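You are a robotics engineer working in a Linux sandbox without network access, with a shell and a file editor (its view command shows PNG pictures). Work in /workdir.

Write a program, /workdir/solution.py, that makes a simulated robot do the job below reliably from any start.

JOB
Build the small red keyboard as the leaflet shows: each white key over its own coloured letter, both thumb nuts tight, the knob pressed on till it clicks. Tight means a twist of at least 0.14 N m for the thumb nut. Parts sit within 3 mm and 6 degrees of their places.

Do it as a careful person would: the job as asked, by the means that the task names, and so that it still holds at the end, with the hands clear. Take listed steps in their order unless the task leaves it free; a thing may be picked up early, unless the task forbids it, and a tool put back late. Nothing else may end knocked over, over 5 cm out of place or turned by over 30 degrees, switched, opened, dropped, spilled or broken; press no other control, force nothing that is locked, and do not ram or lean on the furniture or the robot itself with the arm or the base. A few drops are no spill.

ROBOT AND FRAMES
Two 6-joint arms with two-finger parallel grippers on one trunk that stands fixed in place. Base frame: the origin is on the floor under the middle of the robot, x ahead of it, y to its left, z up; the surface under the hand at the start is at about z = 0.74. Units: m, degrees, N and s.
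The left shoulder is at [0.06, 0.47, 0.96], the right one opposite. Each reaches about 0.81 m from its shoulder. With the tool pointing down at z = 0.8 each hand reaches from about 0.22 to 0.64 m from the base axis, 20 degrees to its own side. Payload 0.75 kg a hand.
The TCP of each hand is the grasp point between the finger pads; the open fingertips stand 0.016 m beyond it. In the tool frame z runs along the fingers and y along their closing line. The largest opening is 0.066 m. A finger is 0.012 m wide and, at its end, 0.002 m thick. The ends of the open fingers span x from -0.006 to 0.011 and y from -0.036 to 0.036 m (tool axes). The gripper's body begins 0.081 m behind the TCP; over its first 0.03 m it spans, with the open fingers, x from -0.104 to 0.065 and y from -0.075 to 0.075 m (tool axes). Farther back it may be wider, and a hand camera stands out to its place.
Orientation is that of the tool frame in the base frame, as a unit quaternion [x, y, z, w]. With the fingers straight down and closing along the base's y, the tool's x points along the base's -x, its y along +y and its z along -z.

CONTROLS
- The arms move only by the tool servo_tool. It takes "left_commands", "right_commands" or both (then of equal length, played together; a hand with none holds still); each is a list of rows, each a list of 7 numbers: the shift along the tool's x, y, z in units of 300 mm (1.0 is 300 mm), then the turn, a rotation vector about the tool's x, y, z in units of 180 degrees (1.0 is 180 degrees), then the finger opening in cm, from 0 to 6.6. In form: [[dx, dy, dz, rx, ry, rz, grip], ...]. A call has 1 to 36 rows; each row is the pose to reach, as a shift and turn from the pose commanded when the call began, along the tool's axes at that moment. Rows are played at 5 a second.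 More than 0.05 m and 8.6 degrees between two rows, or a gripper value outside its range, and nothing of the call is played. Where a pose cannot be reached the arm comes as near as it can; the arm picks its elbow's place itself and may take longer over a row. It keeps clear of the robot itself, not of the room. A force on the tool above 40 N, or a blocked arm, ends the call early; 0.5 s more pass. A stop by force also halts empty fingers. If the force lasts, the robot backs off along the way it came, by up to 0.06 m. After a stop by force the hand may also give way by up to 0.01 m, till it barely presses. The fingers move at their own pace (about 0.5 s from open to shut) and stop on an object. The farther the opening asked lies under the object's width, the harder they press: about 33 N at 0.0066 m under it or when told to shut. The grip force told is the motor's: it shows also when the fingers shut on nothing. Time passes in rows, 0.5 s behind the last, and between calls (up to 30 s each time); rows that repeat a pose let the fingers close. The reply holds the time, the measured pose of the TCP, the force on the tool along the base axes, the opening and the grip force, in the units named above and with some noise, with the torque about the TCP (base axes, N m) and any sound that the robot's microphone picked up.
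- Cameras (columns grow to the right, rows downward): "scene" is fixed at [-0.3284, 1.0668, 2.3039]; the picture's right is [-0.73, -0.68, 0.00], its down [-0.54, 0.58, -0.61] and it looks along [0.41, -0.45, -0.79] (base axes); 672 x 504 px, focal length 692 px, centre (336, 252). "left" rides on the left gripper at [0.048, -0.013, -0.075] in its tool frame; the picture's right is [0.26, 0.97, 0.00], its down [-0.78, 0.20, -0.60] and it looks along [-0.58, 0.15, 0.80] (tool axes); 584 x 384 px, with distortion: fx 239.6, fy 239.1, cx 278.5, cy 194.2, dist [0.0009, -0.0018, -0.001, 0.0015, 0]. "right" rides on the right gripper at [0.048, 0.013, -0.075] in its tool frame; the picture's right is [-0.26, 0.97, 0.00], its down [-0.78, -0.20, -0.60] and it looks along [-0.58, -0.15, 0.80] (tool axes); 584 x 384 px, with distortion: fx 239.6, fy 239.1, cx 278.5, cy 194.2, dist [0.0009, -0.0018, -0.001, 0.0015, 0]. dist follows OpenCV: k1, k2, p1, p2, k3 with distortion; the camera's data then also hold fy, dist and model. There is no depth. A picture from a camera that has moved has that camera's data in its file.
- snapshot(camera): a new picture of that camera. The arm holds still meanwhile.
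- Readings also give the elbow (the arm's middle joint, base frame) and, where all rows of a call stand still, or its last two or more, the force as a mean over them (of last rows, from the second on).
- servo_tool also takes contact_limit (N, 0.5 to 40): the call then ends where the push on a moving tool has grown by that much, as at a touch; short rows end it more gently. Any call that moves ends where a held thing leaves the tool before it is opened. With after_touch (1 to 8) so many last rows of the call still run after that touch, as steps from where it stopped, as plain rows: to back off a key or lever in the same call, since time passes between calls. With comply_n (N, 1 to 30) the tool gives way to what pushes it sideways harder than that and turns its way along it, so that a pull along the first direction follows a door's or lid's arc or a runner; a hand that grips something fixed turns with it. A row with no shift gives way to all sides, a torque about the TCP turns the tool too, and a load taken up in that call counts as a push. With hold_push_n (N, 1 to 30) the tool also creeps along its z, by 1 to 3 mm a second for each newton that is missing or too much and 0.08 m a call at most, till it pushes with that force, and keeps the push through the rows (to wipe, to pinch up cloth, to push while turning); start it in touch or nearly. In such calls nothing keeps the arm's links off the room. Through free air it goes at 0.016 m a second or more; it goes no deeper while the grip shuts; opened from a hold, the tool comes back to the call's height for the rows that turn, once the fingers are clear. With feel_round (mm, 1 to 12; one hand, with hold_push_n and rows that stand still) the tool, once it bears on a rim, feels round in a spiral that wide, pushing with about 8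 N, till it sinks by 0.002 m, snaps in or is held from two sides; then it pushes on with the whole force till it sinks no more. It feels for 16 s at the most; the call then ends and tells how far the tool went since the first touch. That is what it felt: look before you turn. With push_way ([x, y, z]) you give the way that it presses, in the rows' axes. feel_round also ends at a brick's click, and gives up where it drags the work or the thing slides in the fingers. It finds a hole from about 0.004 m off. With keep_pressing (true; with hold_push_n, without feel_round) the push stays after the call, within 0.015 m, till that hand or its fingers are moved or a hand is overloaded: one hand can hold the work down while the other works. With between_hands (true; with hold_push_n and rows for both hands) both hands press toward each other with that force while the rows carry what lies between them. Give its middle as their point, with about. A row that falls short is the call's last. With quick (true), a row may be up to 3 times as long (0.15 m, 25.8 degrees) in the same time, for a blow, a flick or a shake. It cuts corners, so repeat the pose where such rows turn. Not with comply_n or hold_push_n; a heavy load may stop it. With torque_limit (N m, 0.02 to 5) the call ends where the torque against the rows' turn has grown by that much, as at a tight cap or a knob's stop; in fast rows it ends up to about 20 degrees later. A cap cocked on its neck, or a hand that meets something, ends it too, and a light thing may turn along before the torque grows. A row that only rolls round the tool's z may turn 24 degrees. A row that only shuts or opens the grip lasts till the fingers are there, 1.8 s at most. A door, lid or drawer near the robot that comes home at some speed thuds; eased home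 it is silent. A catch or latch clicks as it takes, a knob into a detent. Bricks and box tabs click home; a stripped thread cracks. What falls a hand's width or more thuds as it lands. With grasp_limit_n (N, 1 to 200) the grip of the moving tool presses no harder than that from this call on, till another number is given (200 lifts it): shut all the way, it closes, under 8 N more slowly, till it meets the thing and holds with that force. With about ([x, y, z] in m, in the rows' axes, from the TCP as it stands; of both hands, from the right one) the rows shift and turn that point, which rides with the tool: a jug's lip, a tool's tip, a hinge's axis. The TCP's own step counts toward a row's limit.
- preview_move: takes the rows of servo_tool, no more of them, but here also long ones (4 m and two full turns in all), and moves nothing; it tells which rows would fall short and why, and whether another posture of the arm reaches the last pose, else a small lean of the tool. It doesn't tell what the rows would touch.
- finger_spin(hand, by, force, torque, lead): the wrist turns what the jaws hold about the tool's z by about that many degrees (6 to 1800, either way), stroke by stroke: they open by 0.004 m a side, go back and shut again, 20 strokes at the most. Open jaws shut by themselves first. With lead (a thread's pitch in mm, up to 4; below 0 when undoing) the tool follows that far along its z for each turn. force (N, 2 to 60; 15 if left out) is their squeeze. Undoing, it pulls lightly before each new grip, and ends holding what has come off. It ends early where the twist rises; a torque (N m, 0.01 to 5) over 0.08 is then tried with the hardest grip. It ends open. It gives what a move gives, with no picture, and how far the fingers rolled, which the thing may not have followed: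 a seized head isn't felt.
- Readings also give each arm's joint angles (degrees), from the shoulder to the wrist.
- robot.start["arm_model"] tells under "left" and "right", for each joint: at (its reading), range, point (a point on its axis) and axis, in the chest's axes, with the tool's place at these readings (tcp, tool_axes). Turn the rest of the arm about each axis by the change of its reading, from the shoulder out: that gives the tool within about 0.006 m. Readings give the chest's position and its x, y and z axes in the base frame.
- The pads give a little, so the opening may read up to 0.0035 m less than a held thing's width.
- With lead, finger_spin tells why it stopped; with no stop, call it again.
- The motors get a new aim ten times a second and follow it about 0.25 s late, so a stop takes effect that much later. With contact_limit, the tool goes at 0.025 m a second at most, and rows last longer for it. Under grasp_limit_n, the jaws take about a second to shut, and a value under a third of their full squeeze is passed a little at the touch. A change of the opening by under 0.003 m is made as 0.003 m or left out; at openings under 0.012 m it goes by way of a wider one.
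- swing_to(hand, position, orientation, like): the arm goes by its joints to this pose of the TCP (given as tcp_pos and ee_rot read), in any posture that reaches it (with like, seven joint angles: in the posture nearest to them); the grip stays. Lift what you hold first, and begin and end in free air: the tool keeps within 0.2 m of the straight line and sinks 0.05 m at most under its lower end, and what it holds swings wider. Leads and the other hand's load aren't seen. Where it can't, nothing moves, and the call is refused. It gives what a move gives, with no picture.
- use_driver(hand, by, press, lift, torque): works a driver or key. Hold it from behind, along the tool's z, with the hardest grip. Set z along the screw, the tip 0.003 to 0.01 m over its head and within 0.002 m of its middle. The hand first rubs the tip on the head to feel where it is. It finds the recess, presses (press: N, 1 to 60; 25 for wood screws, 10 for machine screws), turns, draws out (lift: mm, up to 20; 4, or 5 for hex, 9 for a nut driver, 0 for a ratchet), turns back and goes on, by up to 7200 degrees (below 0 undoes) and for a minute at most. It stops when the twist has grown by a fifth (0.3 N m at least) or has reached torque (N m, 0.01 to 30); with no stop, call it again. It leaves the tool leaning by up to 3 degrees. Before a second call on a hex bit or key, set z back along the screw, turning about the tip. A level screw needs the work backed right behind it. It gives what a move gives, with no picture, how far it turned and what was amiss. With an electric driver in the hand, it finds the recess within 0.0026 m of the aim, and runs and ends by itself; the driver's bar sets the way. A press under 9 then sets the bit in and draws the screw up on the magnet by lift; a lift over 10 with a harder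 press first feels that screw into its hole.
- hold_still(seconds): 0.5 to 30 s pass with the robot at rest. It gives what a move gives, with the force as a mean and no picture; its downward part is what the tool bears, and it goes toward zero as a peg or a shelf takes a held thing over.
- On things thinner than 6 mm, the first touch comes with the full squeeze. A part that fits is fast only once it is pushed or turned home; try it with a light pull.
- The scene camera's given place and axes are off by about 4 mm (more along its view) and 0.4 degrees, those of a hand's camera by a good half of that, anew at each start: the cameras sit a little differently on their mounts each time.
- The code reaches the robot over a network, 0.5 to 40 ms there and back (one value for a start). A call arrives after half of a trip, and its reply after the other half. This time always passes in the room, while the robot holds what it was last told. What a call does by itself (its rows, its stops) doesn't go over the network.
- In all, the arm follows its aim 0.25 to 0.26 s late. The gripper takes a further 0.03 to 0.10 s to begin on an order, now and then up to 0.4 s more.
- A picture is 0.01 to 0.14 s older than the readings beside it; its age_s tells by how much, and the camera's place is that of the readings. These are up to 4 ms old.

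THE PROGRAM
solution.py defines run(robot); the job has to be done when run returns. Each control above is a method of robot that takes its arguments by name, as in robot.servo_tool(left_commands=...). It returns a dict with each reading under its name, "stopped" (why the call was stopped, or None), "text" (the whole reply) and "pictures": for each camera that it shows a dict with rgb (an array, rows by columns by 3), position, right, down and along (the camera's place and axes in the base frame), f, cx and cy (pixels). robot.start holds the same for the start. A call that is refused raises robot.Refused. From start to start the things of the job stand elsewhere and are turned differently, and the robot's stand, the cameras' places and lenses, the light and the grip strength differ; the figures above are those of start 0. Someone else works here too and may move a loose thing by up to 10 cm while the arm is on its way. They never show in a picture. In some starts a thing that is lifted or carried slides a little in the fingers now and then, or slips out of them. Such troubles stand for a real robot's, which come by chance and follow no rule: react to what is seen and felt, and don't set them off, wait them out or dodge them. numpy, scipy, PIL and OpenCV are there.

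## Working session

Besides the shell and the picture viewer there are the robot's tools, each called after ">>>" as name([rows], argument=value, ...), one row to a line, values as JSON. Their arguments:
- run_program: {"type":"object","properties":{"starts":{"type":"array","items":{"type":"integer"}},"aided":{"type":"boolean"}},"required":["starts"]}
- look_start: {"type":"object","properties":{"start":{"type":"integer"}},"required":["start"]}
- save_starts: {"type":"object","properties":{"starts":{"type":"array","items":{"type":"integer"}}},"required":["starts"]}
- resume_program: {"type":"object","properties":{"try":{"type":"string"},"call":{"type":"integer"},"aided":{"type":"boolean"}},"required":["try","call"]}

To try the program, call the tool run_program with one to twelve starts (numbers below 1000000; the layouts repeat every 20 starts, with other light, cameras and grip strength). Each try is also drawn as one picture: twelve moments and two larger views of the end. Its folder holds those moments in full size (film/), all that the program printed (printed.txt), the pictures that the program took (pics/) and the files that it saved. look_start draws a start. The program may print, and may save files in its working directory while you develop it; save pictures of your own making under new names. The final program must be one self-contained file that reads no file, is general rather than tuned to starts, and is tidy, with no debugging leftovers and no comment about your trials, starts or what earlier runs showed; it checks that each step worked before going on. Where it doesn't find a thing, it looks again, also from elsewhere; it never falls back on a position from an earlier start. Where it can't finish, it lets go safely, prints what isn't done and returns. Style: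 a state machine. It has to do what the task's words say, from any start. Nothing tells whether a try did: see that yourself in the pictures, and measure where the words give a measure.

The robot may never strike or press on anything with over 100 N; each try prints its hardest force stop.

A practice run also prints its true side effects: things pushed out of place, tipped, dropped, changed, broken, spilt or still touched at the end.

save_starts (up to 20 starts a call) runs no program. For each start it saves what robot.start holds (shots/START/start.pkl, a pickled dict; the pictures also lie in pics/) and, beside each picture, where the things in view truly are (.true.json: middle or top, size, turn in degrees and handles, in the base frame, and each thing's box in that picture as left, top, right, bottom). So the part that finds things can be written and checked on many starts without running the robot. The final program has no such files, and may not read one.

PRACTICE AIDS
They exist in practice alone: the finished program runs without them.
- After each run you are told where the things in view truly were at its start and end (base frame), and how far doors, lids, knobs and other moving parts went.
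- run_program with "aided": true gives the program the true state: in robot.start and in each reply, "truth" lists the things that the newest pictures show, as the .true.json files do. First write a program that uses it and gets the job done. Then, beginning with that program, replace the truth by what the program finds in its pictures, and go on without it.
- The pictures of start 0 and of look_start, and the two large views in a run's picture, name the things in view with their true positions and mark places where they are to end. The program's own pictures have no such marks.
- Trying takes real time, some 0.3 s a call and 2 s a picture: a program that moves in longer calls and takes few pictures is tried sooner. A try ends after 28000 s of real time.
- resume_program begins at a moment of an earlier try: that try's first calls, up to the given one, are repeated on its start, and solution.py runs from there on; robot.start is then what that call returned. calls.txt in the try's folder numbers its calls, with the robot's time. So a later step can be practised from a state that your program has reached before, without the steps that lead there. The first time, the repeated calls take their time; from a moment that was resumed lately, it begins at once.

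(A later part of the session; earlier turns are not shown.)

```bash
cd /workdir && ls && wc -l src/*.py && cat src/10_geometry.py src/20_shapes.py src/25_parts.py
```

```text
arm0.py
arm_old.py
ba.py
base0.py
cal0.py
casefit.pkl
casefit2.pkl
dev.py
fing0.py
frame.pkl
keyfit.pkl
kin0.py
lay.py
lib.py
mk.sh
mont.py
o2.py
o3.py
ortho.py
pics
rec.py
runs
sfm.py
sfm_obs.pkl
sfm_res.pkl
shots
sight.pkl
solution.py
src
start0
t_board.py
t_built.py
t_cal.py
t_cal2.py
t_cal3.py
t_cal4.py
t_cal5.py
t_cal6.py
t_case.py
t_case2.py
t_col.py
t_det.py
t_ease.py
t_exp.py
t_find.py
t_id.py
t_keys.py
t_lag.py
t_m2.py
t_m3.py
t_mos.py
t_nd.py
t_r.py
t_rc.py
t_ref.py
t_res.py
t_rough.py
t_show.py
t_st.py
t_v.py
t_v2.py
t_v3.py
t_v4.py
up.py
v
x_common.py
x_fine.py
x_id.py
x_keys.py
x_nut1.py
x_nut2.py
x_nut3.py
x_nut4.py
x_survey.py
   85 src/10_geometry.py
  125 src/20_shapes.py
   89 src/25_parts.py
  178 src/40_vision.py
  105 src/45_search.py
  124 src/47_detect.py
  239 src/50_arm.py
   45 src/55_calibration.py
   88 src/60_bench.py
 1078 total
from itertools import product

import cv2
import numpy as np
from scipy import ndimage
from scipy.optimize import least_squares
from scipy.spatial import ConvexHull
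from scipy.spatial.transform import Rotation

# ---------------------------------------------------------------------------
# Geometry. Lengths are in mm; a pose is a 4 x 4 matrix.
# ---------------------------------------------------------------------------

X, Y, Z = np.eye(3)


def unit(v):
    return v / np.maximum(np.linalg.norm(v, axis=-1, keepdims=True), 1e-12)


def rotation(vector):
    return cv2.Rodrigues(np.asarray(vector, float))[0]


def rotation_vector(matrix):
    return Rotation.from_matrix(matrix[:3, :3]).as_rotvec()


def pose(turned=np.eye(3), at=(0, 0, 0)):
    result = np.eye(4)
    result[:3, :3], result[:3, 3] = turned[:3, :3], at
    return result


def shift(x=0.0, y=0.0, z=0.0):
    return pose(at=(x, y, z))


def turn(axis, degrees):
    return pose(rotation(np.asarray(axis) * np.radians(degrees)))


def inverse(T):
    return pose(T[:3, :3].T, -T[:3, :3].T @ T[:3, 3])


def apply(T, points):
    return np.asarray(points, float) @ T[:3, :3].T + T[:3, 3]


def from_twist(twist):
    return pose(rotation(twist[3:]), twist[:3])


def to_twist(T):
    return np.r_[T[:3, 3], rotation_vector(T)]


def degrees_between(a, b):
    return np.degrees(np.arccos(np.clip(unit(a) @ unit(b), -1, 1)))


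def heading(v):
    return np.degrees(np.arctan2(v[1], v[0]))


def wrapped(degrees):
    return (degrees + 180) % 360 - 180


def apart(A, B):
    """Distance and angle between two poses."""
    twist = to_twist(inverse(A) @ B)
    return np.linalg.norm(twist[:3]), np.degrees(np.linalg.norm(twist[3:]))


def between(A, B, share):
    return A @ from_twist(share * to_twist(inverse(A) @ B))


def stiffness(mm, degrees):
    """Information matrix of a pose known to within these deviations along and about its axes."""
    return np.diag(1 / np.r_[np.broadcast_to(mm, 3), np.radians(np.broadcast_to(degrees, 3))] ** 2)


# ---------------------------------------------------------------------------
# Shapes: bodies made of convex pieces, with points along their edges.
# ---------------------------------------------------------------------------

PAINTS = {
    'table': (85, 85, 68), 'board': (150, 110, 65), 'finger': (45, 42, 40), 'hole': (20, 16, 12), 'ivory': (205, 190, 165),
    'ebony': (38, 33, 29), 'sheen': (110, 82, 55), 'walnut': (105, 66, 42), 'lacquer': (135, 40, 30), 'felt': (42, 62, 42),
    'brass': (135, 90, 18), 'steel': (110, 95, 80),
    'C': (170, 40, 36), 'D': (205, 100, 36), 'E': (220, 170, 45), 'F': (75, 140, 55),
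    'G': (45, 140, 125), 'A': (55, 85, 150), 'B': (125, 65, 135), "C'": (205, 115, 125),
}
PAINT_INDEX = {name: i for i, name in enumerate(PAINTS)}
PAINT_COLOURS = np.array(list(PAINTS.values()), float)
GLOSS = np.array([80.0 * (name in ('ebony', 'brass')) for name in PAINTS])
EDGE_SPACING = 2.5


class Piece:
    """A convex solid between two rings of corners, both counter-clockwise seen from the upper one."""

    def __init__(self, lower, upper, paint, round_=False, edges='all'):
        self.lower, self.upper = np.asarray(lower, float), np.asarray(upper, float)
        self.paint, self.round, self.edges = paint, round_, edges
        self.corners = np.vstack([self.lower, self.upper])
        planes = ConvexHull(self.corners).equations
        self.planes = planes[np.unique(planes.round(4) + 0.0, axis=0, return_index=True)[1]]
        self.middle = self.corners.mean(0)
        self.radius = np.linalg.norm(self.corners - self.middle, axis=1).max()

    def moved(self, T):
        return Piece(apply(T, self.lower), apply(T, self.upper), self.paint, self.round, self.edges)

    def edge_points(self):
        """Rows of point, direction, the normals of both faces, whether it shows only as outline, length, size."""
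        if self.edges is None:
            return []
        low, up = self.lower, self.upper
        next_low, next_up = np.roll(low, -1, 0), np.roll(up, -1, 0)
        sides = unit(np.cross(next_up - low, up - next_low))
        top, bottom = unit(np.cross(up, next_up).sum(0)), -unit(np.cross(low, next_low).sum(0))
        lines = []
        for i, side in enumerate(sides):
            lines.append((up[i], next_up[i], top, side if self.edges == 'all' else top, False))
            if self.edges == 'all':
                lines += [(low[i], next_low[i], bottom, side, False), (low[i], up[i], sides[i - 1], side, self.round)]
        rows = []
        for a, b, one, other, outline in lines:
            length = np.linalg.norm(b - a)
            count = int(length / EDGE_SPACING + 0.73) or 1
            rows += [np.r_[a + (b - a) * (k + 0.5) / count, (b - a) / length, one, other, outline, length / count,
                           self.radius] for k in range(count)]
        return rows


def rectangle(x0, x1, y0, y1, z):
    return [(x0, y0, z), (x1, y0, z), (x1, y1, z), (x0, y1, z)]


def circle(x, y, z, radius, sides):
    angles = np.arange(sides) * 2 * np.pi / sides
    radius = radius / np.cos(np.pi / sides)
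    return np.c_[x + radius * np.cos(angles), y + radius * np.sin(angles), np.full(sides, z)]


def box(x0, x1, y0, y1, z0, z1, paint, edges='all'):
    return Piece(rectangle(x0, x1, y0, y1, z0), rectangle(x0, x1, y0, y1, z1), paint, edges=edges)


def cone(x, y, z0, z1, r0, r1, paint, sides=24):
    return Piece(circle(x, y, z0, r0, sides), circle(x, y, z1, r1, sides), paint, round_=True)


def spot(x, y, z, radius, paint, sides=20):
    """A flat round mark on a level face."""
    return Piece(circle(x, y, z - 0.1, radius, sides), circle(x, y, z + 0.03, radius, sides), paint, edges='top')


def square_spot(x, y, z, half, paint):
    return box(x - half, x + half, y - half, y + half, z - 0.1, z + 0.03, paint, edges='top')


class Body:
    """Pieces that make one thing; relief is how far below its top its outline is best looked for."""

    def __init__(self, pieces, relief=2.0):
        self.pieces, self.relief, self.paint = pieces, relief, pieces[0].paint
        rows = np.array([row for piece in self.pieces for row in piece.edge_points()]).reshape(-1, 15)
        self.points, self.directions = rows[:, 0:3], rows[:, 3:6]
        self.normals = rows[:, 6:12].reshape(-1, 2, 3)
        self.outline, self.lengths, self.tiny = rows[:, 12] > 0, rows[:, 13], rows[:, 14] < 2
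        self.corners = np.vstack([piece.corners for piece in self.pieces])
        self.low, self.high = self.corners.min(0), self.corners.max(0)
        self.centre = (self.low + self.high) / 2
        self.core = self.points - 3.5 * unit(self.normals.sum(1))
        self.middles = np.array([piece.middle for piece in self.pieces])
        self.radii = np.array([piece.radius for piece in self.pieces])

    def depth_inside(self, points):
        """How deep points (in the body's frame) lie in it; negative outside."""
        return np.max([-(points @ p.planes[:, :3].T + p.planes[:, 3]).max(1) for p in self.pieces], axis=0)


def cast(origin, rays, scene):
    """Follow unit rays into a list of (body, pose). Gives distance, paint, normal and the body's index."""
    distance, paint = np.full(len(rays), np.inf), np.zeros(len(rays), int)
    normal, owner = np.zeros((len(rays), 3)), np.full(len(rays), -1)
    for index, (body, T) in enumerate(scene):
        start, ways = apply(inverse(T), origin), rays @ T[:3, :3]
        offsets = body.middles - start
        near = (offsets ** 2).sum(1)[:, None] - (offsets @ ways.T) ** 2 < body.radii[:, None] ** 2
        for piece, chosen in zip(body.pieces, near):
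            chosen = np.flatnonzero(chosen)
            if not len(chosen):
                continue
            slope = ways[chosen] @ piece.planes[:, :3].T + 1e-12
            reach = -(piece.planes[:, :3] @ start + piece.planes[:, 3]) / slope
            entering = np.where(slope < 0, reach, -np.inf)
            face, entry = entering.argmax(1), entering.max(1)
            hit = (entry > 0) & (entry < np.where(slope > 0, reach, np.inf).min(1)) & (entry < distance[chosen])
            chosen = chosen[hit]
            distance[chosen], paint[chosen], owner[chosen] = entry[hit], PAINT_INDEX[piece.paint], index
            normal[chosen] = piece.planes[face[hit], :3] @ T[:3, :3].T
    return distance, paint, normal, owner


# ---------------------------------------------------------------------------
# The kit. In the case's frame x runs along the key row, y to the rear and z up
# from the table. A part's frame has the same axes when the part is in place.
# ---------------------------------------------------------------------------

TABLE, BOARD = 740.0, 6.0
BED, DECK = 15.5, 35.7
PIN_ROW, STUD_SPAN, SHAFT = 36.5, 108.0, (50.0, 75.5)
NOTES = ('C', 'D', 'E', 'F', 'G', 'A', 'B', "C'")
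WHITE_PLACES = dict(zip(NOTES, (np.arange(8) - 3.5) * 23.5))
BLACK_PLACES = (-73.1, -44.4, -2.6, 23.5, 49.6)
HEAD = 11.1
TAILS = {'C': (-HEAD, 1.8), 'D': (-7.1, 7.1), 'E': (-1.8, HEAD), 'F': (-HEAD, 1.8),
         'G': (-7.1, 4.45), 'A': (-4.45, 7.1), 'B': (-1.8, HEAD), "C'": (-HEAD, HEAD)}


def case_body():
    pieces = [box(-119.5, 119.5, -97.2, 97.2, 0, 15.1, 'lacquer', edges=None),
              box(-95.2, 95.2, -89.5, 49.5, 14, BED, 'felt', edges=None),
              box(-95.25, 95.25, -97.2, -89.5, 14, 21, 'lacquer'),
              box(-95.25, 95.25, 49.5, 97.1, 14, DECK, 'lacquer'),
              box(-119.15, -95.25, -97.2, 96.3, 15.1, DECK, 'walnut'),
              box(95.25, 119.15, -97.2, 96.3, 15.1, DECK, 'walnut'),
              cone(*SHAFT, 39, 48.2, 2.9, 2.9, 'steel', 12),
              Piece(circle(0, 0, DECK, 5.45, 6), circle(0, 0, 39, 5.45, 6), 'steel').moved(shift(*SHAFT) @ turn(Z, 30))]
    pieces += [cone(x, PIN_ROW, DECK, 57.5, 2.4, 2.4, 'steel', 12) for x in (-STUD_SPAN, STUD_SPAN)]
    pieces += [spot(x, -73.6, BED, 8.6, note) for note, x in WHITE_PLACES.items()]
    pieces += [spot(-84.1 + 5.02 * i, 61.35 + 5.02 * j, 35.9, 1.2, 'hole', 6) for i in range(10) for j in range(6)]
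    return Body(pieces, relief=28)


def white_key_body(note):
    left, right = TAILS[note]
    return Body([box(-HEAD, HEAD, -67.5, -19.5, 0, 20, 'ivory'), box(left, right, -19.5, 67.5, 0, 20, 'ivory'),
                 spot(0, -53.5, 20, 8.5, note), square_spot((left + right) / 2, 56.5, 20, 1.9, 'hole')])


def black_key_body():
    return Body([box(-5.85, 5.85, -42.5, 42.5, 0, 20, 'ebony'), square_spot(0, 31.5, 20, 1.9, 'hole'),
                 Piece(rectangle(-5.85, 5.85, -42.5, 19.5, 20), rectangle(-5.2, 5.2, -37.3, 19.5, 31), 'ebony')], relief=3)


def rail_body():
    return Body([box(-11, 11, -119, 119, 0, 14, 'walnut')]
                + [spot(0, y, 14, 3.1, 'hole', 12) for y in (-STUD_SPAN, STUD_SPAN)])


def nut_body():
    return Body([cone(0, 0, 0, 4, 6, 6, 'brass', 12), cone(0, 0, 4, 13, 11.2, 11.2, 'brass'), spot(0, 0, 13, 2.5, 'hole', 12)])


def knob_body():
    return Body([cone(0, 0, 0, 1.2, 12.7, 12.7, 'ivory'), cone(0, 0, 1.2, 20, 10.3, 9.2, 'ivory')])


BODIES = {'case': case_body(), 'board': Body([box(-145, 145, -102.2, 102.2, 1, BOARD, 'board')], relief=0),
          'black': black_key_body(), 'rail': rail_body(), 'nut': nut_body(), 'knob': knob_body(),
          **{note: white_key_body(note) for note in NOTES}}

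ROUND = ('nut', 'knob')


class Thing:
    """Something on the table, and where it is believed to be."""

    def __init__(self, kind, T):
        self.kind, self.pose = kind, T

    @property
    def body(self):
        return BODIES[self.kind]

    @property
    def middle(self):
        return apply(self.pose, self.body.centre)

    def overlaps(self, other):
        return any(a.body.depth_inside(apply(inverse(a.pose) @ b.pose, b.body.core)).max() > 0
                   for a, b in ((self, other), (other, self)))


def scene_of(things):
    return [(thing.body, thing.pose) for thing in things]


def levelled(T):
    return shift(*T[:2, 3], TABLE) @ turn(Z, heading(T[:3, 0]))
```

```bash
cd /workdir && cat src/40_vision.py src/45_search.py
```

```text
# ---------------------------------------------------------------------------
# Vision: a body's pose is fitted to the edges that a picture shows.
# ---------------------------------------------------------------------------

OPPONENT = np.array([[0.33, 0.33, 0.33], [0.7, -0.7, 0.0], [0.4, 0.4, -0.8]])
PROFILE_STEP = 0.5
SCATTER = np.vstack([np.zeros(6), np.random.default_rng(0).normal(size=(47, 6))])


def tone(rgb):
    """Log brightness, redness and yellowness; their differences depend little on light and colour cast."""
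    return np.log(np.maximum(rgb, 0) + 12.0) @ OPPONENT.T


class Picture:
    """A picture with its camera's pose and the things that hide a part of it."""

    def __init__(self, data, camera, hidden=()):
        self.rgb = np.asarray(data['rgb'], np.float32)
        self.size = np.array(self.rgb.shape[1::-1])
        self.focal = np.array([data['f'], data.get('fy', data['f'])], float)
        self.centre = np.array([data['cx'], data['cy']], float)
        self.distortion = np.array(data.get('dist', np.zeros(5)), float)
        self.camera, self.hidden, self.mask = camera, list(hidden), None

    @property
    def eye(self):
        return self.camera[:3, 3]

    def bent(self, flat):
        k1, k2, p1, p2, k3 = self.distortion
        x, y = np.clip(flat[..., 0], -2, 2), np.clip(flat[..., 1], -2, 2)
        r2 = x * x + y * y
        radial = r2 * (k1 + r2 * (k2 + r2 * k3))
        return np.stack([x * radial + 2 * p1 * x * y + p2 * (r2 + 2 * x * x),
                         y * radial + 2 * p2 * x * y + p1 * (r2 + 2 * y * y)], -1)

    def project(self, points):
        local = (points - self.eye) @ self.camera[:3, :3]
        flat = local[..., :2] / np.maximum(local[..., 2:], 1e-3)
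        return (flat + self.bent(flat)) * self.focal + self.centre

    def rays(self, pixels):
        flat = (pixels - self.centre) / self.focal
        flat = flat - self.bent(flat)
        return unit(np.concatenate([flat, np.ones_like(flat[..., :1])], -1) @ self.camera[:3, :3].T)

    def inside(self, pixels, margin=3):
        return ((pixels > margin) & (pixels < self.size - 1 - margin)).all(-1)

    def drawn(self, pixels, scene):
        """What a two-dimensional array of pixels should show; glossy black mirrors the ground at a slant."""
        rays = self.rays(pixels).reshape(-1, 3)
        distance, paint, normal, owner = cast(self.eye, rays, list(scene) + self.hidden)
        slanting = (paint == PAINT_INDEX['ebony']) & (normal[:, 2] < 0.5) & ((normal * rays).sum(1) > -0.5)
        paint = np.where(slanting, PAINT_INDEX['sheen'], paint)
        return [a.reshape(pixels.shape[:2] + a.shape[1:]) for a in (distance, paint, normal, owner)]

    def clear(self):
        """At a quarter of the size: 1 where the hand leaves the view free."""
        if self.mask is None:
            pixels = 4.0 * np.stack(np.meshgrid(*map(np.arange, self.size // 4)), -1)
            self.mask = np.float32(self.drawn(pixels, [])[3] < 0)
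        return self.mask

    def colours(self, pixels, image=None):
        """Colours at a two-dimensional array of pixels."""
        return cv2.remap(self.rgb if image is None else image, pixels.astype(np.float32), None,
                         cv2.INTER_CUBIC, borderMode=cv2.BORDER_REPLICATE)


class Edges:
    """The points on a body's edges that should show in a picture, and the edges seen near each of them."""

    def __init__(self, picture, body, T, others, reach):
        self.picture = picture
        self.choose(body, T, others, reach)
        if len(self.points):
            self.search(reach)

    def choose(self, body, T, others, reach):
        picture = self.picture
        points = apply(T, body.points)
        sight = points - picture.eye
        facing = np.einsum('nkj,nj->nk', body.normals @ T[:3, :3].T, sight) < 0
        pixels = picture.project(points)
        along = (picture.project(points + 0.1 * body.directions @ T[:3, :3].T) - pixels) / 0.1
        distinct = ~body.tiny | (reach <= np.maximum(3, 3 * picture.focal[0] / np.linalg.norm(sight, axis=1)))
        showing = np.where(body.outline, facing.sum(1) == 1, facing.any(1)) & distinct
        index = np.flatnonzero(showing & picture.inside(pixels))
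        across = unit(along[index])[:, ::-1] * (1, -1)
        probes = pixels[index, None] + np.array([0, -1.3, 1.3, -4, 4])[:, None] * across[:, None]
        distance, paint, normal, owner = picture.drawn(probes, [(body, T)] + list(others))
        own_distance = np.linalg.norm(sight[index], axis=1)
        covered = (owner > 0) & (distance < own_distance[:, None] - 3)
        same_paint = paint[:, 1] == paint[:, 2]
        folded = (normal[:, 1] * normal[:, 2]).sum(1) < 0.9
        keep = ((distance[:, 0] > own_distance - 1) & ~covered.any(1) & (~same_paint | folded)
                & (owner[:, 1:3] == 0).any(1))
        self.index = index[keep]
        self.points, self.pixels, self.across = body.points[self.index], pixels[self.index], across[keep]
        self.paints, self.rising = paint[keep, 1:3], normal[keep, 1:3, 2:].clip(0)
        spacing = np.linalg.norm(along[self.index], axis=1) * body.lengths[self.index]
        self.weight = np.minimum(1, spacing / 4) * np.where(same_paint[keep], 0.25, 1.0)

    def search(self, reach):
        steps = np.arange(-reach - 4, reach + 4.1, PROFILE_STEP)
        line = self.pixels[:, None] + steps[:, None] * self.across[:, None]
        beside = self.across[:, None, ::-1] * (1, -1)
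        profile = np.mean([self.picture.colours(line + k * beside) for k in (-1, 0, 1)], axis=0)
        slope = ndimage.gaussian_filter1d(profile, 1.4, axis=1, order=1, mode='nearest') / PROFILE_STEP
        size = np.linalg.norm(slope, axis=2)
        sharp = slope - 0.8 * ndimage.gaussian_filter1d(profile, 5, axis=1, order=1, mode='nearest') / PROFILE_STEP
        change = (sharp / (ndimage.gaussian_filter1d(profile, 3, axis=1) + 20)) @ OPPONENT.T
        likeness = 0
        bare = self.paints[..., None] == 0
        for ground, glare in product(('table', 'board'), (0, 1)):
            colours = PAINT_COLOURS[self.paints] * (0.6 + 0.4 * self.rising) + glare * GLOSS[self.paints, None] * self.rising
            contrast = np.diff(tone(np.where(bare, 0.85 * np.array(PAINTS[ground]), colours)), axis=1)
            agreement = np.clip(0.4 + (unit(change) * unit(contrast)).sum(2), 0.05, 1)
            agreement = np.where(np.linalg.norm(contrast, axis=2) > 0.3, agreement, 0.7)
            likeness = np.maximum(likeness, agreement * (1 - 0.4 * glare))
        strength = (change ** 2).sum(2)
        strength = likeness * strength / (strength + 0.035 ** 2)
        before, here, after = size[:, :-2], size[:, 1:-1], size[:, 2:]
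        peak = (here > before) & (here >= after) & (np.abs(steps[1:-1]) <= reach)
        peak &= here > 0.4 * ndimage.maximum_filter1d(size, 11, axis=1)[:, 1:-1]
        strength = np.where(peak & self.picture.inside(line[:, 1:-1], 1), strength[:, 1:-1], 0)
        place = steps[1:-1] + PROFILE_STEP * np.clip(0.5 * (before - after) / (before + after - 2 * here - 1e-9), -1, 1)
        best = np.argsort(-strength, axis=1)[:, :4]
        self.places, self.strengths = np.take_along_axis(place, best, 1), np.take_along_axis(strength, best, 1)

    def jacobian(self, T):
        """Pixels across each edge for a twist of the body in its own frame."""
        to_camera = inverse(self.picture.camera) @ T
        local = apply(to_camera, self.points)
        scaled = self.across * self.picture.focal / local[:, 2:]
        gradient = np.c_[scaled, -(scaled * local[:, :2]).sum(1) / local[:, 2]] @ to_camera[:3, :3]
        return np.c_[gradient, np.cross(self.points, gradient)]


class Fit:
    """A fitted pose; score is the share of the expected edges that were found, extent their amount."""

    def __init__(self, T, information=np.zeros((6, 6)), score=0.0, extent=0.0):
        self.pose, self.information, self.score, self.extent = T, information, score, extent


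def attraction(off, strengths, spread):
    """For each point: how far off its likely edge lies (pixels), and how sure that edge is."""
    chance = strengths * np.exp(-0.5 * (off / spread) ** 2)
    total = chance.sum(-1)
    return (chance * off).sum(-1) / (total + 1e-12), total / (total + 0.15)


def fit(pictures, body, guess, prior, others=(), reach=10):
    """Fit a body's pose within reach pixels of a guess; prior is the information on its lying there."""
    T = guess
    for reach, draws in ((reach, SCATTER), (5, SCATTER[:16]), (3, SCATTER[:1])):
        views = [view for view in (Edges(picture, body, T, others, reach) for picture in pictures) if len(view.points)]
        if not views:
            return Fit(guess)
        J, weight, places, strengths = map(np.concatenate, zip(*(
            (view.jacobian(T), view.weight, view.places, view.strengths) for view in views)))
        squares, strayed = (J[:, :, None] * J[:, None]).reshape(-1, 36), to_twist(inverse(guess) @ T)
        leeway = prior + (weight @ squares).reshape(6, 6) / weight.sum() / (reach / 3) ** 2
        twists = draws @ np.linalg.inv(np.linalg.cholesky(leeway))
        for spread in np.geomspace(max(reach / 4, 1), 0.8, 9):
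            miss, sure = attraction(places - (twists @ J.T)[..., None], strengths, spread)
            trust = weight * sure / (0.5 + 0.5 * spread) ** 2
            information = (trust @ squares).reshape(-1, 6, 6)
            pull = (trust * miss) @ J - (twists + strayed) @ prior
            twists = twists + np.linalg.solve(information + prior, pull[..., None])[..., 0]
        best = np.argmax(sure @ weight - 0.5 * ((twists + strayed) @ prior * (twists + strayed)).sum(1))
        T = T @ from_twist(twists[best])
    return Fit(T, information[best], sure[best] @ weight / weight.sum(), weight.sum())


# ---------------------------------------------------------------------------
# Searching: pictures are laid flat and compared with drawings of a body.
# ---------------------------------------------------------------------------

def tone_cue(*weights):
    return lambda rgb: tone(rgb) @ weights


# For each paint: the number that sets it off from what lies round it, and by how much at the least.
CUES = {'ivory': (tone_cue(1, 0, -0.8), 0.3), 'ebony': (tone_cue(-1, -1, -0.8), 0.4), 'brass': (tone_cue(0, -1, 1), 0.3),
        'walnut': (tone_cue(0, 1, -0.45), 0.045), 'lacquer': (tone_cue(0, 1, 0), 0.2), 'board': (tone_cue(0, 1, 1), 0.2)}


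def level_grid(centre, half, pitch):
    """Points on a level square round centre; rows follow x and columns y."""
    steps = np.arange(-int(half / pitch), int(half / pitch) + 1) * pitch
    return centre + np.stack(np.meshgrid(steps, steps, 0.0, indexing='ij'), -1)[:, :, 0]


def flattened(pictures, grid):
    """The colours that pictures show on a grid of points, steep and near views first, and where any shows."""
    colours, total = np.zeros(grid.shape, np.float32), np.zeros(grid.shape[:2], np.float32)
    for picture in pictures:
        pixels, sight = picture.project(grid), grid - picture.eye
        distance = np.linalg.norm(sight, axis=-1)
        clear = picture.colours(pixels / 4, picture.clear()) > 0.9
        weight = (clear & picture.inside(pixels, 1) & (sight[..., 2] < -0.5 * distance)) * (200 / distance) ** 4
        colours += weight[..., None] * picture.colours(pixels)
        total += weight
    return colours / (total[..., None] + 1e-9), total > 0


def likeness_map(view, seen, drawing, weight):
    """For each shift of a drawing over a view: how well the two agree, from 0 to 1."""
    def slide(image, kernel):
        return cv2.matchTemplate(np.float32(image), np.float32(kernel), cv2.TM_CCORR)

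    weight, view = weight / weight.sum(), view * seen
    drawing = drawing - (weight * drawing).sum()
    share = np.maximum(slide(seen, weight), 1e-3)
    view_mean, drawing_mean = slide(view, weight) / share, slide(seen, weight * drawing) / share
    joint = slide(view, weight * drawing) - share * view_mean * drawing_mean
    view_spread = slide(view * view, weight) - share * view_mean ** 2
    drawing_spread = (weight * drawing ** 2).sum()
    return joint / np.sqrt((np.maximum(view_spread, 0) + 0.1 * drawing_spread) * drawing_spread + 1e-9)


def grown(mask, steps):
    return cv2.dilate(np.uint8(mask), cv2.getStructuringElement(cv2.MORPH_ELLIPSE, (2 * round(steps) + 1,) * 2)) > 0


def plan_view(grid, scene):
    """The paints of a scene, seen from far above a grid; 0 where there is nothing."""
    eye = grid.mean((0, 1)) + 1e5 * Z
    return cast(eye, unit(grid - eye).reshape(-1, 3), scene)[1].reshape(grid.shape[:2])


def matches(pictures, body, poses, span, pitch, ignored=()):
    """Slide a body, in each of some poses with a common middle, up to span mm over the level.

    Gives (likeness, pose) for each local best, the best first.
    """
    corners, middle, cue = apply(poses[0], body.corners), apply(poses[0], body.centre), CUES[body.paint][0]
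    centre = np.r_[middle[:2], corners[:, 2].max() - body.relief]
    half = pitch * np.ceil((np.linalg.norm(corners - middle, axis=1).max() + 8) / pitch)
    grid = level_grid(centre, half + span, pitch)
    colours, seen = flattened(pictures, grid)
    view, seen = cue(colours), seen & ~grown(plan_view(grid, ignored) > 0, 3 / pitch)
    shades = cue(PAINT_COLOURS)
    shades[0] = shades[0] if body.paint == 'board' else shades[:2].mean()
    maps = []
    for T in poses:
        paint = plan_view(level_grid(centre, half, pitch), [(body, T)])
        maps.append(likeness_map(view, seen, shades[paint], grown(paint > 0, 7 / pitch)))
    best, which = np.max(maps, axis=0), np.argmax(maps, axis=0)
    peaks = np.argwhere((best == ndimage.maximum_filter(best, 2 * int(10 / pitch) + 1)) & (best > 0.2))
    found = [(best[i, j], shift(*pitch * ((i, j) - np.array(best.shape) // 2)) @ poses[which[i, j]]) for i, j in peaks]
    return sorted(found, key=lambda match: -match[0])


def turned_about_middle(body, T, angles):
    middle = apply(T, body.centre)
    return [shift(*middle) @ turn(Z, angle) @ shift(*-middle) @ T for angle in angles]


def level_guesses(pictures, thing, span, angle):
    """Where the case or a board seems to be, up to span mm and some degrees from its pose."""
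    poses = turned_about_middle(thing.body, thing.pose, np.arange(-angle, angle + 1, 4))
    return [thing.pose] + [T for _, T in matches(pictures, thing.body, poses, span, 4)[:2]]


def aim_guesses(picture, T):
    """Where a pose would seem to be if the camera were aimed somewhat otherwise than it reads."""
    return [picture.camera @ turn(X, up) @ turn(Y, across) @ inverse(picture.camera) @ T
            for up, across in product(np.arange(-7.5, 8, 2.5), repeat=2)]


def find_case(picture, guesses, scene=()):
    """The case's fit from the best of some guesses, or None."""
    fits = [fit([picture], BODIES['case'], T, stiffness(15, 3), scene, reach=12) for T in guesses]
    best = max(fits, key=lambda found: found.score * min(found.extent, 100))
    best = fit([picture], BODIES['case'], best.pose, stiffness(8, 2), scene)
    return best if best.score > 0.62 and best.extent > 60 else None
```

```bash
cd /workdir && cat src/47_detect.py src/50_arm.py
```

```text
# ---------------------------------------------------------------------------
# Finding the loose parts.
# ---------------------------------------------------------------------------

UPRIGHT, TOPPLED = [np.eye(4)], [turn(Y, 90), turn(Y, -90), turn(Y, 180)]
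LYING, LEANING = stiffness([6, 6, 2], [0.7, 0.7, 5]), stiffness(6, 6)
BELIEVABLE = 0.4


def best_views(pictures, body, T, count):
    """The pictures that show most of a body, and that from nearest."""
    def worth(picture):
        points = apply(T, body.points[::4])
        pixels = picture.project(points)
        showing = picture.inside(pixels) & (picture.colours(pixels[None] / 4, picture.clear())[0] > 0.5)
        return (showing / np.linalg.norm(points - picture.eye, axis=1) ** 2).sum()

    return sorted(pictures, key=worth, reverse=True)[:count]


def standing_out(pictures, body, T, scene):
    """From 0 to 1: how cleanly a body's paint parts from the ground along its outline."""
    (cue, least), own = CUES[body.paint], PAINT_INDEX[body.paint]
    shares, counts = [0.0], [1.0]
    for picture in pictures:
        corners = picture.project(apply(T, body.corners))
        step = max(1.0, picture.focal[0] / np.linalg.norm(apply(T, body.centre) - picture.eye))
        low, high = (np.clip(end, 0, picture.size - 1) for end in (corners.min(0) - 6 * step, corners.max(0) + 6 * step))
        if (high - low).min() < 8 * step:
            continue
        pixels = np.stack(np.meshgrid(*(np.arange(a, b, step) for a, b in zip(low, high))), -1)
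        _, paint, normal, owner = picture.drawn(pixels, [(body, T)] + list(scene))
        inside = ~grown((owner != 0) | (paint != own), 1) & ((normal[..., 2] > 0.5) | (body.paint != 'ivory'))
        rim = grown(owner == 0, 5) & ~grown((owner == 0) | (paint == own) | (paint == PAINT_INDEX['finger']), 1)
        if min(inside.sum(), rim.sum()) > 20:
            values = cue(picture.colours(pixels))
            inner, outer = np.median(values[inside]), np.median(values[rim])
            level = inner - 0.5 * np.clip(inner - outer, least, 2 * least)
            INNER.append((inside.sum(), *(np.median(tone(picture.colours(pixels))[inside], 0) - picture.arm.ref), *(np.median(tone(picture.colours(pixels))[rim], 0) - picture.arm.ref)))
            shares.append(max(0.0, (values[inside] > level).mean() + (values[rim] < level).mean() - 1))
            counts.append(inside.sum())
    return np.average(shares, weights=counts * np.add(shares, 0.1))


def hue_agreement(pictures, kind, T, scene):
    """From 0 to 1: how well a white key's disc has its note's hue."""
    if kind not in NOTES:
        return 1.0
    points = apply(T, np.vstack([circle(0, -53.5, 20.1, 6.2, 12), circle(0, -32, 20.1, 6.2, 12)]))
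    contrasts = []
    for picture in pictures:
        pixels, sight = picture.project(points), points - picture.eye
        free = cast(picture.eye, unit(sight), list(scene) + picture.hidden)[0] > np.linalg.norm(sight, axis=1) - 2
        free = (free & picture.inside(pixels) & (unit(sight) @ T[:3, 2] < -0.25)).reshape(2, -1)
        if free.sum(1).min() > 4:
            disc, ivory = tone(picture.colours(pixels.reshape(2, -1, 2)))[..., 1:]
            contrasts.append(np.median(disc[free[0]], axis=0) - np.median(ivory[free[1]], axis=0))
    if not contrasts:
        return 0.85
    seen, expected = np.mean(contrasts, axis=0), (tone(np.array(PAINTS[kind])) - tone(np.array(PAINTS['ivory'])))[1:]
    return np.exp(-(degrees_between(seen, expected) / 70) ** 2) * min(1, np.linalg.norm(seen) / 0.08)


def fit_part(pictures, kind, guess, scene, prior, reach=16):
    """Fit a part in the best pictures; its score allows for its colours too."""
    body = BODIES[kind]
    pictures = best_views(pictures, body, guess, 3)
    found = fit(pictures, body, guess, prior, scene, reach)
    INNER[:] = [(1e-3,) + (0,) * 6]; found.parts = (found.score, standing_out(pictures, body, found.pose, scene), hue_agreement(pictures, kind, found.pose, scene), found.extent, *np.average(INNER, 0, np.array(INNER)[:, 0])[1:])
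    found.score *= (standing_out(pictures, body, found.pose, scene) * hue_agreement(pictures, kind, found.pose, scene)
                    * min(1, found.extent / 12))
    return found


def resting(kind, xy, height, turned):
    """The pose in which a part, so turned, has its middle over a point and its lowest corner at a height."""
    body = BODIES[kind]
    T = turned @ shift(*-body.centre)
    return shift(*xy, height - apply(T, body.corners)[:, 2].min()) @ T


def outlines(pictures, kind, attitude, centre, span, known, count):
    """The places round a point that look most like a part, lying in some attitude, from above."""
    upright_round = kind in ROUND and abs(attitude[2, 2]) > 0.9
    angles = range(0, 360, 360 if upright_round else 20 if kind in ROUND else 5)
    poses = [resting(kind, centre[:2], TABLE + BOARD, turn(Z, angle) @ attitude) for angle in angles]
    found = []
    for likeness, T in matches(pictures, BODIES[kind], poses, span, 2, scene_of(known)):
        rough = Thing(kind, T)
        if len(found) < count and likeness > 0.3 and not any(map(rough.overlaps, known + found)):
            found.append(rough)
    return found


def readings(pictures, rough, scene, ground):
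    """The fits of a part near a rough pose; a black key's ends are easily mistaken."""
    for T in turned_about_middle(rough.body, rough.pose, (0, 180) if rough.kind == 'black' else (0,)):
        T = resting(rough.kind, rough.middle[:2], ground(rough.middle), pose(T))
        if hue_agreement(pictures, rough.kind, T, scene) > 0.4:
            level = fit_part(pictures, rough.kind, T, scene, LYING)
            leaning = fit_part(pictures, rough.kind, level.pose, scene, LEANING) if level.score > 0.2 else level
            yield leaning if leaning.score > level.score + 0.04 else level


def detect(areas, wanted, known, ground, attitudes):
    """Search areas (pictures, centre, span) for some kinds of parts beside the known things."""
    found = []
    for paint in ('ivory', 'walnut', 'brass', 'ebony'):
        kinds, options = [kind for kind in wanted if BODIES[kind].paint == paint], []
        for kind, attitude, (pictures, centre, span) in product(dict.fromkeys(kinds), attitudes, areas):
            count = 4 + 2 * kinds.count(kind)
            for rough in outlines(pictures, kind, attitude, centre, span, known + found, count):
                options += [(option, kind) for option in readings(pictures, rough, scene_of(known + found), ground)]
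        for option, kind in sorted(options, key=lambda option: -option[0].score):
            thing = Thing(kind, option.pose)
            if option.score > BELIEVABLE and kind in kinds and not any(map(thing.overlaps, known + found)):
                kinds.remove(kind)
                found.append(thing)
        OPTIONS.extend(options)
    return found
OPTIONS = []


INNER = []
# ---------------------------------------------------------------------------
# The arms. Their joints read off by small constant angles, which pictures of
# the case reveal, and rest short of their aim by what friction holds back.
# ---------------------------------------------------------------------------

JOINTS = [0, 1, 3, 4, 5, 6]
DOWN = turn(Y, 180)
FRICTION = np.radians([0.25, 0.52, 0.38, 0.08, 0.1, 0.28])
RUN_UP = np.radians([0.7, -1.3, -0.9, -1.7, 2.2, 2.0])
EASING = (1, 1, 0.5, 0.25, 0.12, 0.06, 0.03, 0)
FULLY_OPEN = 66.0
TWIST_WEIGHT = np.r_[np.ones(3), np.full(3, 200.0 ** 2)]


class Trouble(Exception):
    """A step went otherwise than planned."""


def read_pose(axes, position):
    return pose(Rotation.from_matrix(np.array(axes, float).T).as_matrix(), 1000 * np.array(position))


def camera_of(data):
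    return read_pose([data['right'], data['down'], data['along']], data['position'])


def finger_body(gap, margin=0.0):
    """The fingers in the tool's frame."""
    pieces = []
    for sign in (1, -1):
        def ring(x0, x1, y0, y1, z):
            return rectangle(x0 - margin, x1 + margin,
                             *sorted([sign * (gap / 2 + y0 - margin), sign * (gap / 2 + y1 + margin)]), z)
        rings = [(ring(-17, 25, 2, 27, -58), ring(3, 12, 0, 2, 16 + margin)),
                 (ring(-17, 31, 5, 27, -58), ring(0, 28, 3.5, 27, -38))]
        pieces += [Piece(near, far, 'finger', edges=None) for near, far in rings]
    return Body(pieces)


class Chain:
    """An arm's kinematics."""

    def __init__(self, start, side):
        model, chest = start['arm_model'][side], read_pose(start['chest axes'], start['chest position'])
        self.zero, self.limits = (np.radians(np.array(model[key])[JOINTS]) for key in ('at', 'range'))
        self.points = apply(chest, 1000 * np.array(model['point'])[JOINTS])
        self.axes = unit(np.array(model['axis'])[JOINTS]) @ chest[:3, :3].T
        self.tool = chest @ read_pose(model['tool_axes'], model['tcp'])
        shoulder, elbow, wrist = self.points[[1, 2, 4]]
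        self.shoulder, self.wrist = shoulder, apply(inverse(self.tool), wrist)
        self.span = np.linalg.norm(elbow - shoulder) + np.linalg.norm(wrist - elbow)

    def forward(self, joints):
        """The tool's pose and its Jacobian."""
        R, at, axes, points = np.eye(3), np.zeros(3), [], []
        for axis, point, angle in zip(self.axes, self.points, joints - self.zero):
            axes.append(R @ axis)
            points.append(R @ point + at)
            R = R @ rotation(axis * angle)
            at = points[-1] - R @ point
        T = pose(R, at) @ self.tool
        return T, np.vstack([np.cross(axes, T[:3, 3] - points).T, np.transpose(axes)])

    def at(self, joints):
        return self.forward(joints)[0]

    def spare_reach(self, T):
        return self.span - np.linalg.norm(apply(T, self.wrist) - self.shoulder)

    def solve(self, T, near=None):
        """The joints for a pose of the tool, or None."""
        if near is None:
            swing = heading(apply(T, self.wrist) - self.shoulder) - heading(self.points[4] - self.shoulder)
            near = np.radians([np.degrees(self.zero[0]) + wrapped(swing) * self.axes[0, 2], 30, 60, 0, 80, 0])
            here, J = self.forward(near)
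            near[5] = np.radians(heading(here[:3, :3].T @ T[:3, 0])) * (J[3:, 5] @ here[:3, 2])
            joints = self.solve(T, near)
            return None if joints is None else np.r_[joints[:5], np.radians(wrapped(np.degrees(joints[5])))]
        joints = np.array(near)
        for _ in range(25):
            here, J = self.forward(joints)
            miss = np.r_[T[:3, 3] - here[:3, 3], cv2.Rodrigues(T[:3, :3] @ here[:3, :3].T)[0].ravel()]
            step = np.linalg.solve(J.T @ (J * TWIST_WEIGHT[:, None]) + 1e-2 * np.eye(6), J.T @ (TWIST_WEIGHT * miss))
            joints += step * min(1, 0.4 / (np.abs(step).max() + 1e-12))
            if np.abs(step).max() < 1e-4:
                return joints if np.abs(miss[:3]).max() < 0.3 else None
        return None


class Arm:
    def __init__(self, robot, side):
        self.robot, self.side = robot, side
        self.chain = Chain(robot.start, side)
        self.offsets, self.opening = np.zeros(6), FULLY_OPEN
        self.read(robot.start)
        self.aim = self.joints.copy()
        self.told_mount = inverse(self.chain.at(self.joints)) @ camera_of(robot.start['pictures'][side])
        self.mount = self.told_mount

    def read(self, reply):
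        """Take in a reply; the joint angles are sharpened by the more finely given pose."""
        self.reply = reply
        joints = np.radians(np.array(self.reading('joint angles'))[JOINTS])
        here, J = self.chain.forward(joints)
        told = pose(Rotation.from_quat(self.reading('ee_rot')).as_matrix(), 1000 * np.array(self.reading('tcp_pos')))
        miss = np.r_[told[:3, 3] - here[:3, 3], rotation_vector(told @ here.T)]
        weight = stiffness(0.12, 0.05)
        self.joints = joints + np.linalg.solve(J.T @ weight @ J + np.eye(6) / np.radians(0.04) ** 2, J.T @ weight @ miss)
        self.gap = 1000 * self.reading('finger_gap')

    def reading(self, name):
        return self.reply[f'{self.side}_{name}']

    @property
    def tool(self):
        return self.chain.at(self.joints + self.offsets)

    def posture(self, T, spare=7.0):
        """Joint readings that put the tool at T, well away from limits and singular postures; or None."""
        joints = self.chain.solve(T) if self.chain.spare_reach(T) > spare else None
        if joints is None:
            return None
        joints = joints - self.offsets
        room = np.minimum(joints - self.chain.limits[:, 0], self.chain.limits[:, 1] - joints).min()
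        return joints if room > np.radians(2) and joints[4] > np.radians(20) else None

    def line(self, first, last, pace):
        """Joint readings along a straight line between two postures, pace mm apart."""
        ends = [self.chain.at(joints)[:3, 3] for joints in (first, last)]
        change = last - first
        swing = np.abs(change[[0, 3, 5]]).sum() + abs(change[[1, 2, 4]].sum())
        count = int(max(np.linalg.norm(ends[1] - ends[0]), np.degrees(swing) * 5) / pace) + 1
        path = []
        for share in np.arange(1, count) / count:
            joints = first + share * change
            straight = self.chain.solve(pose(self.chain.at(joints), ends[0] + share * (ends[1] - ends[0])), joints)
            path.append(joints if straight is None else straight)
        return path + [last]

    def aims_for(self, path):
        """Aims that lead a path by each joint's friction, at most a row apart; and which joints move."""
        aims, before, lean = [self.aim], self.joints, np.zeros(6)
        for joints in path:
            moving = np.abs(joints - before) > np.radians(0.1)
            lean, before = np.where(moving, np.sign(joints - before), lean), np.where(moving, joints, before)
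            distance, angle = apart(self.chain.at(aims[-1]), self.chain.at(joints + lean * FRICTION))
            aims += list(np.linspace(aims[-1], joints + lean * FRICTION, int(max(distance / 44, angle / 7.8)) + 2)[1:])
        return aims[1:], lean != 0

    def follow(self, path, learn=1.0, **options):
        """Play a path of joint readings; learn is the share of the final miss that later moves allow for."""
        aims, moved = self.aims_for(path)
        while aims:
            origin, rows = inverse(self.chain.at(self.aim)), []
            while aims and len(rows) < 19:
                self.aim = aims.pop(0)
                twist = to_twist(origin @ self.chain.at(self.aim))
                rows.append([*map(float, twist[:3] / 300), *map(float, twist[3:] / np.pi), self.opening / 10])
            if not self.play(rows + rows[-1:], **options):
                return False
        self.aim = self.aim + learn * moved * (self.joints - path[-1])
        return True

    def play(self, rows, **options):
        """One servo call; tells whether it ran to its end."""
        self.read(self.robot.servo_tool(**{f'{self.side}_commands': rows}, **options))
        if self.reply['stopped'] or any('out of reach' in key for key in self.reply):
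            self.aim = self.joints
            return False
        return True

    def joints_for(self, T):
        joints = self.posture(T, spare=2.0)
        if joints is None:
            raise Trouble('a pose is out of reach')
        return joints

    def move(self, *poses, pace=32.0, learn=1.0, **options):
        path = [self.joints]
        for T in poses:
            path += self.line(path[-1], self.joints_for(T), pace)
        return self.follow(path[1:], learn, **options)

    def off(self, T, guides):
        """How far sideways the worst of some points of the tool's frame is from where T has it."""
        return np.linalg.norm((apply(self.tool, guides) - apply(T, guides))[:, :2], axis=1).max()

    def settle(self, T, guides, tolerance):
        """Ease down to a pose, always the same way, until the joints' scatter leaves the guides within tolerance."""
        joints = self.joints_for(T)
        for attempt in range(14):
            if not self.follow([joints + share * RUN_UP for share in EASING], learn=0.4 + 0.4 / (1 + attempt)):
                break
            if self.off(T, guides) < tolerance * (1 + attempt / 10) and abs(self.tool[2, 3] - T[2, 3]) < 1.5:
                return
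        raise Trouble('the hand does not come to rest where it should')

    def relax(self):
        """Aim at where the joints are, so that they do not creep on when the arm is shaken."""
        return self.follow([self.joints], learn=0)

    def roll(self, degrees, step, **options):
        """Turn the last joint alone, clockwise seen from above; tells whether it went all the way."""
        calls = int(abs(degrees) / min(170, 34 * step)) + 1
        turns = np.linspace(0, degrees / calls, int(abs(degrees) / calls / step) + 2)[1:]
        rows = [[0.0] * 5 + [float(angle / 180), self.opening / 10] for angle in turns]
        for _ in range(calls):
            self.aim = self.aim - np.radians(turns[-1]) * np.eye(6)[5]
            if not self.play(rows + rows[-1:], **options):
                return False
        return True

    def grip(self, opening, **options):
        self.opening = float(np.clip(opening, 0, FULLY_OPEN))
        self.play([[0.0] * 6 + [self.opening / 10]] * 3, **options)

    def look(self):
        self.read(self.robot.hold_still(seconds=0.5))
        return self.picture(self.robot.snapshot(camera=self.side)['pictures'][self.side])

    def picture(self, data):
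        joints = self.chain.solve(camera_of(data) @ inverse(self.told_mount), self.joints)
        picture = Picture(data, np.eye(4))
        picture.arm, picture.joints = self, self.joints if joints is None else joints
        picture.fingers = finger_body(self.gap, 2.0)
        return self.placed(picture)

    def placed(self, picture):
        """Give a picture the place that the present calibration puts it at."""
        picture.tool = self.chain.at(picture.joints + self.offsets)
        picture.camera, picture.hidden = picture.tool @ self.mount, [(picture.fingers, picture.tool)]
        return picture

    def viewpoint(self, target, yaw, tilt, distance):
        """The tool's pose that shows a point in the part of the picture that the fingers leave free."""
        R = turn(Z, yaw) @ turn(Y, tilt) @ DOWN
        return shift(*target) @ R @ shift(*-apply(self.mount, distance * unit(np.array([0, -0.3, 1]))))
```

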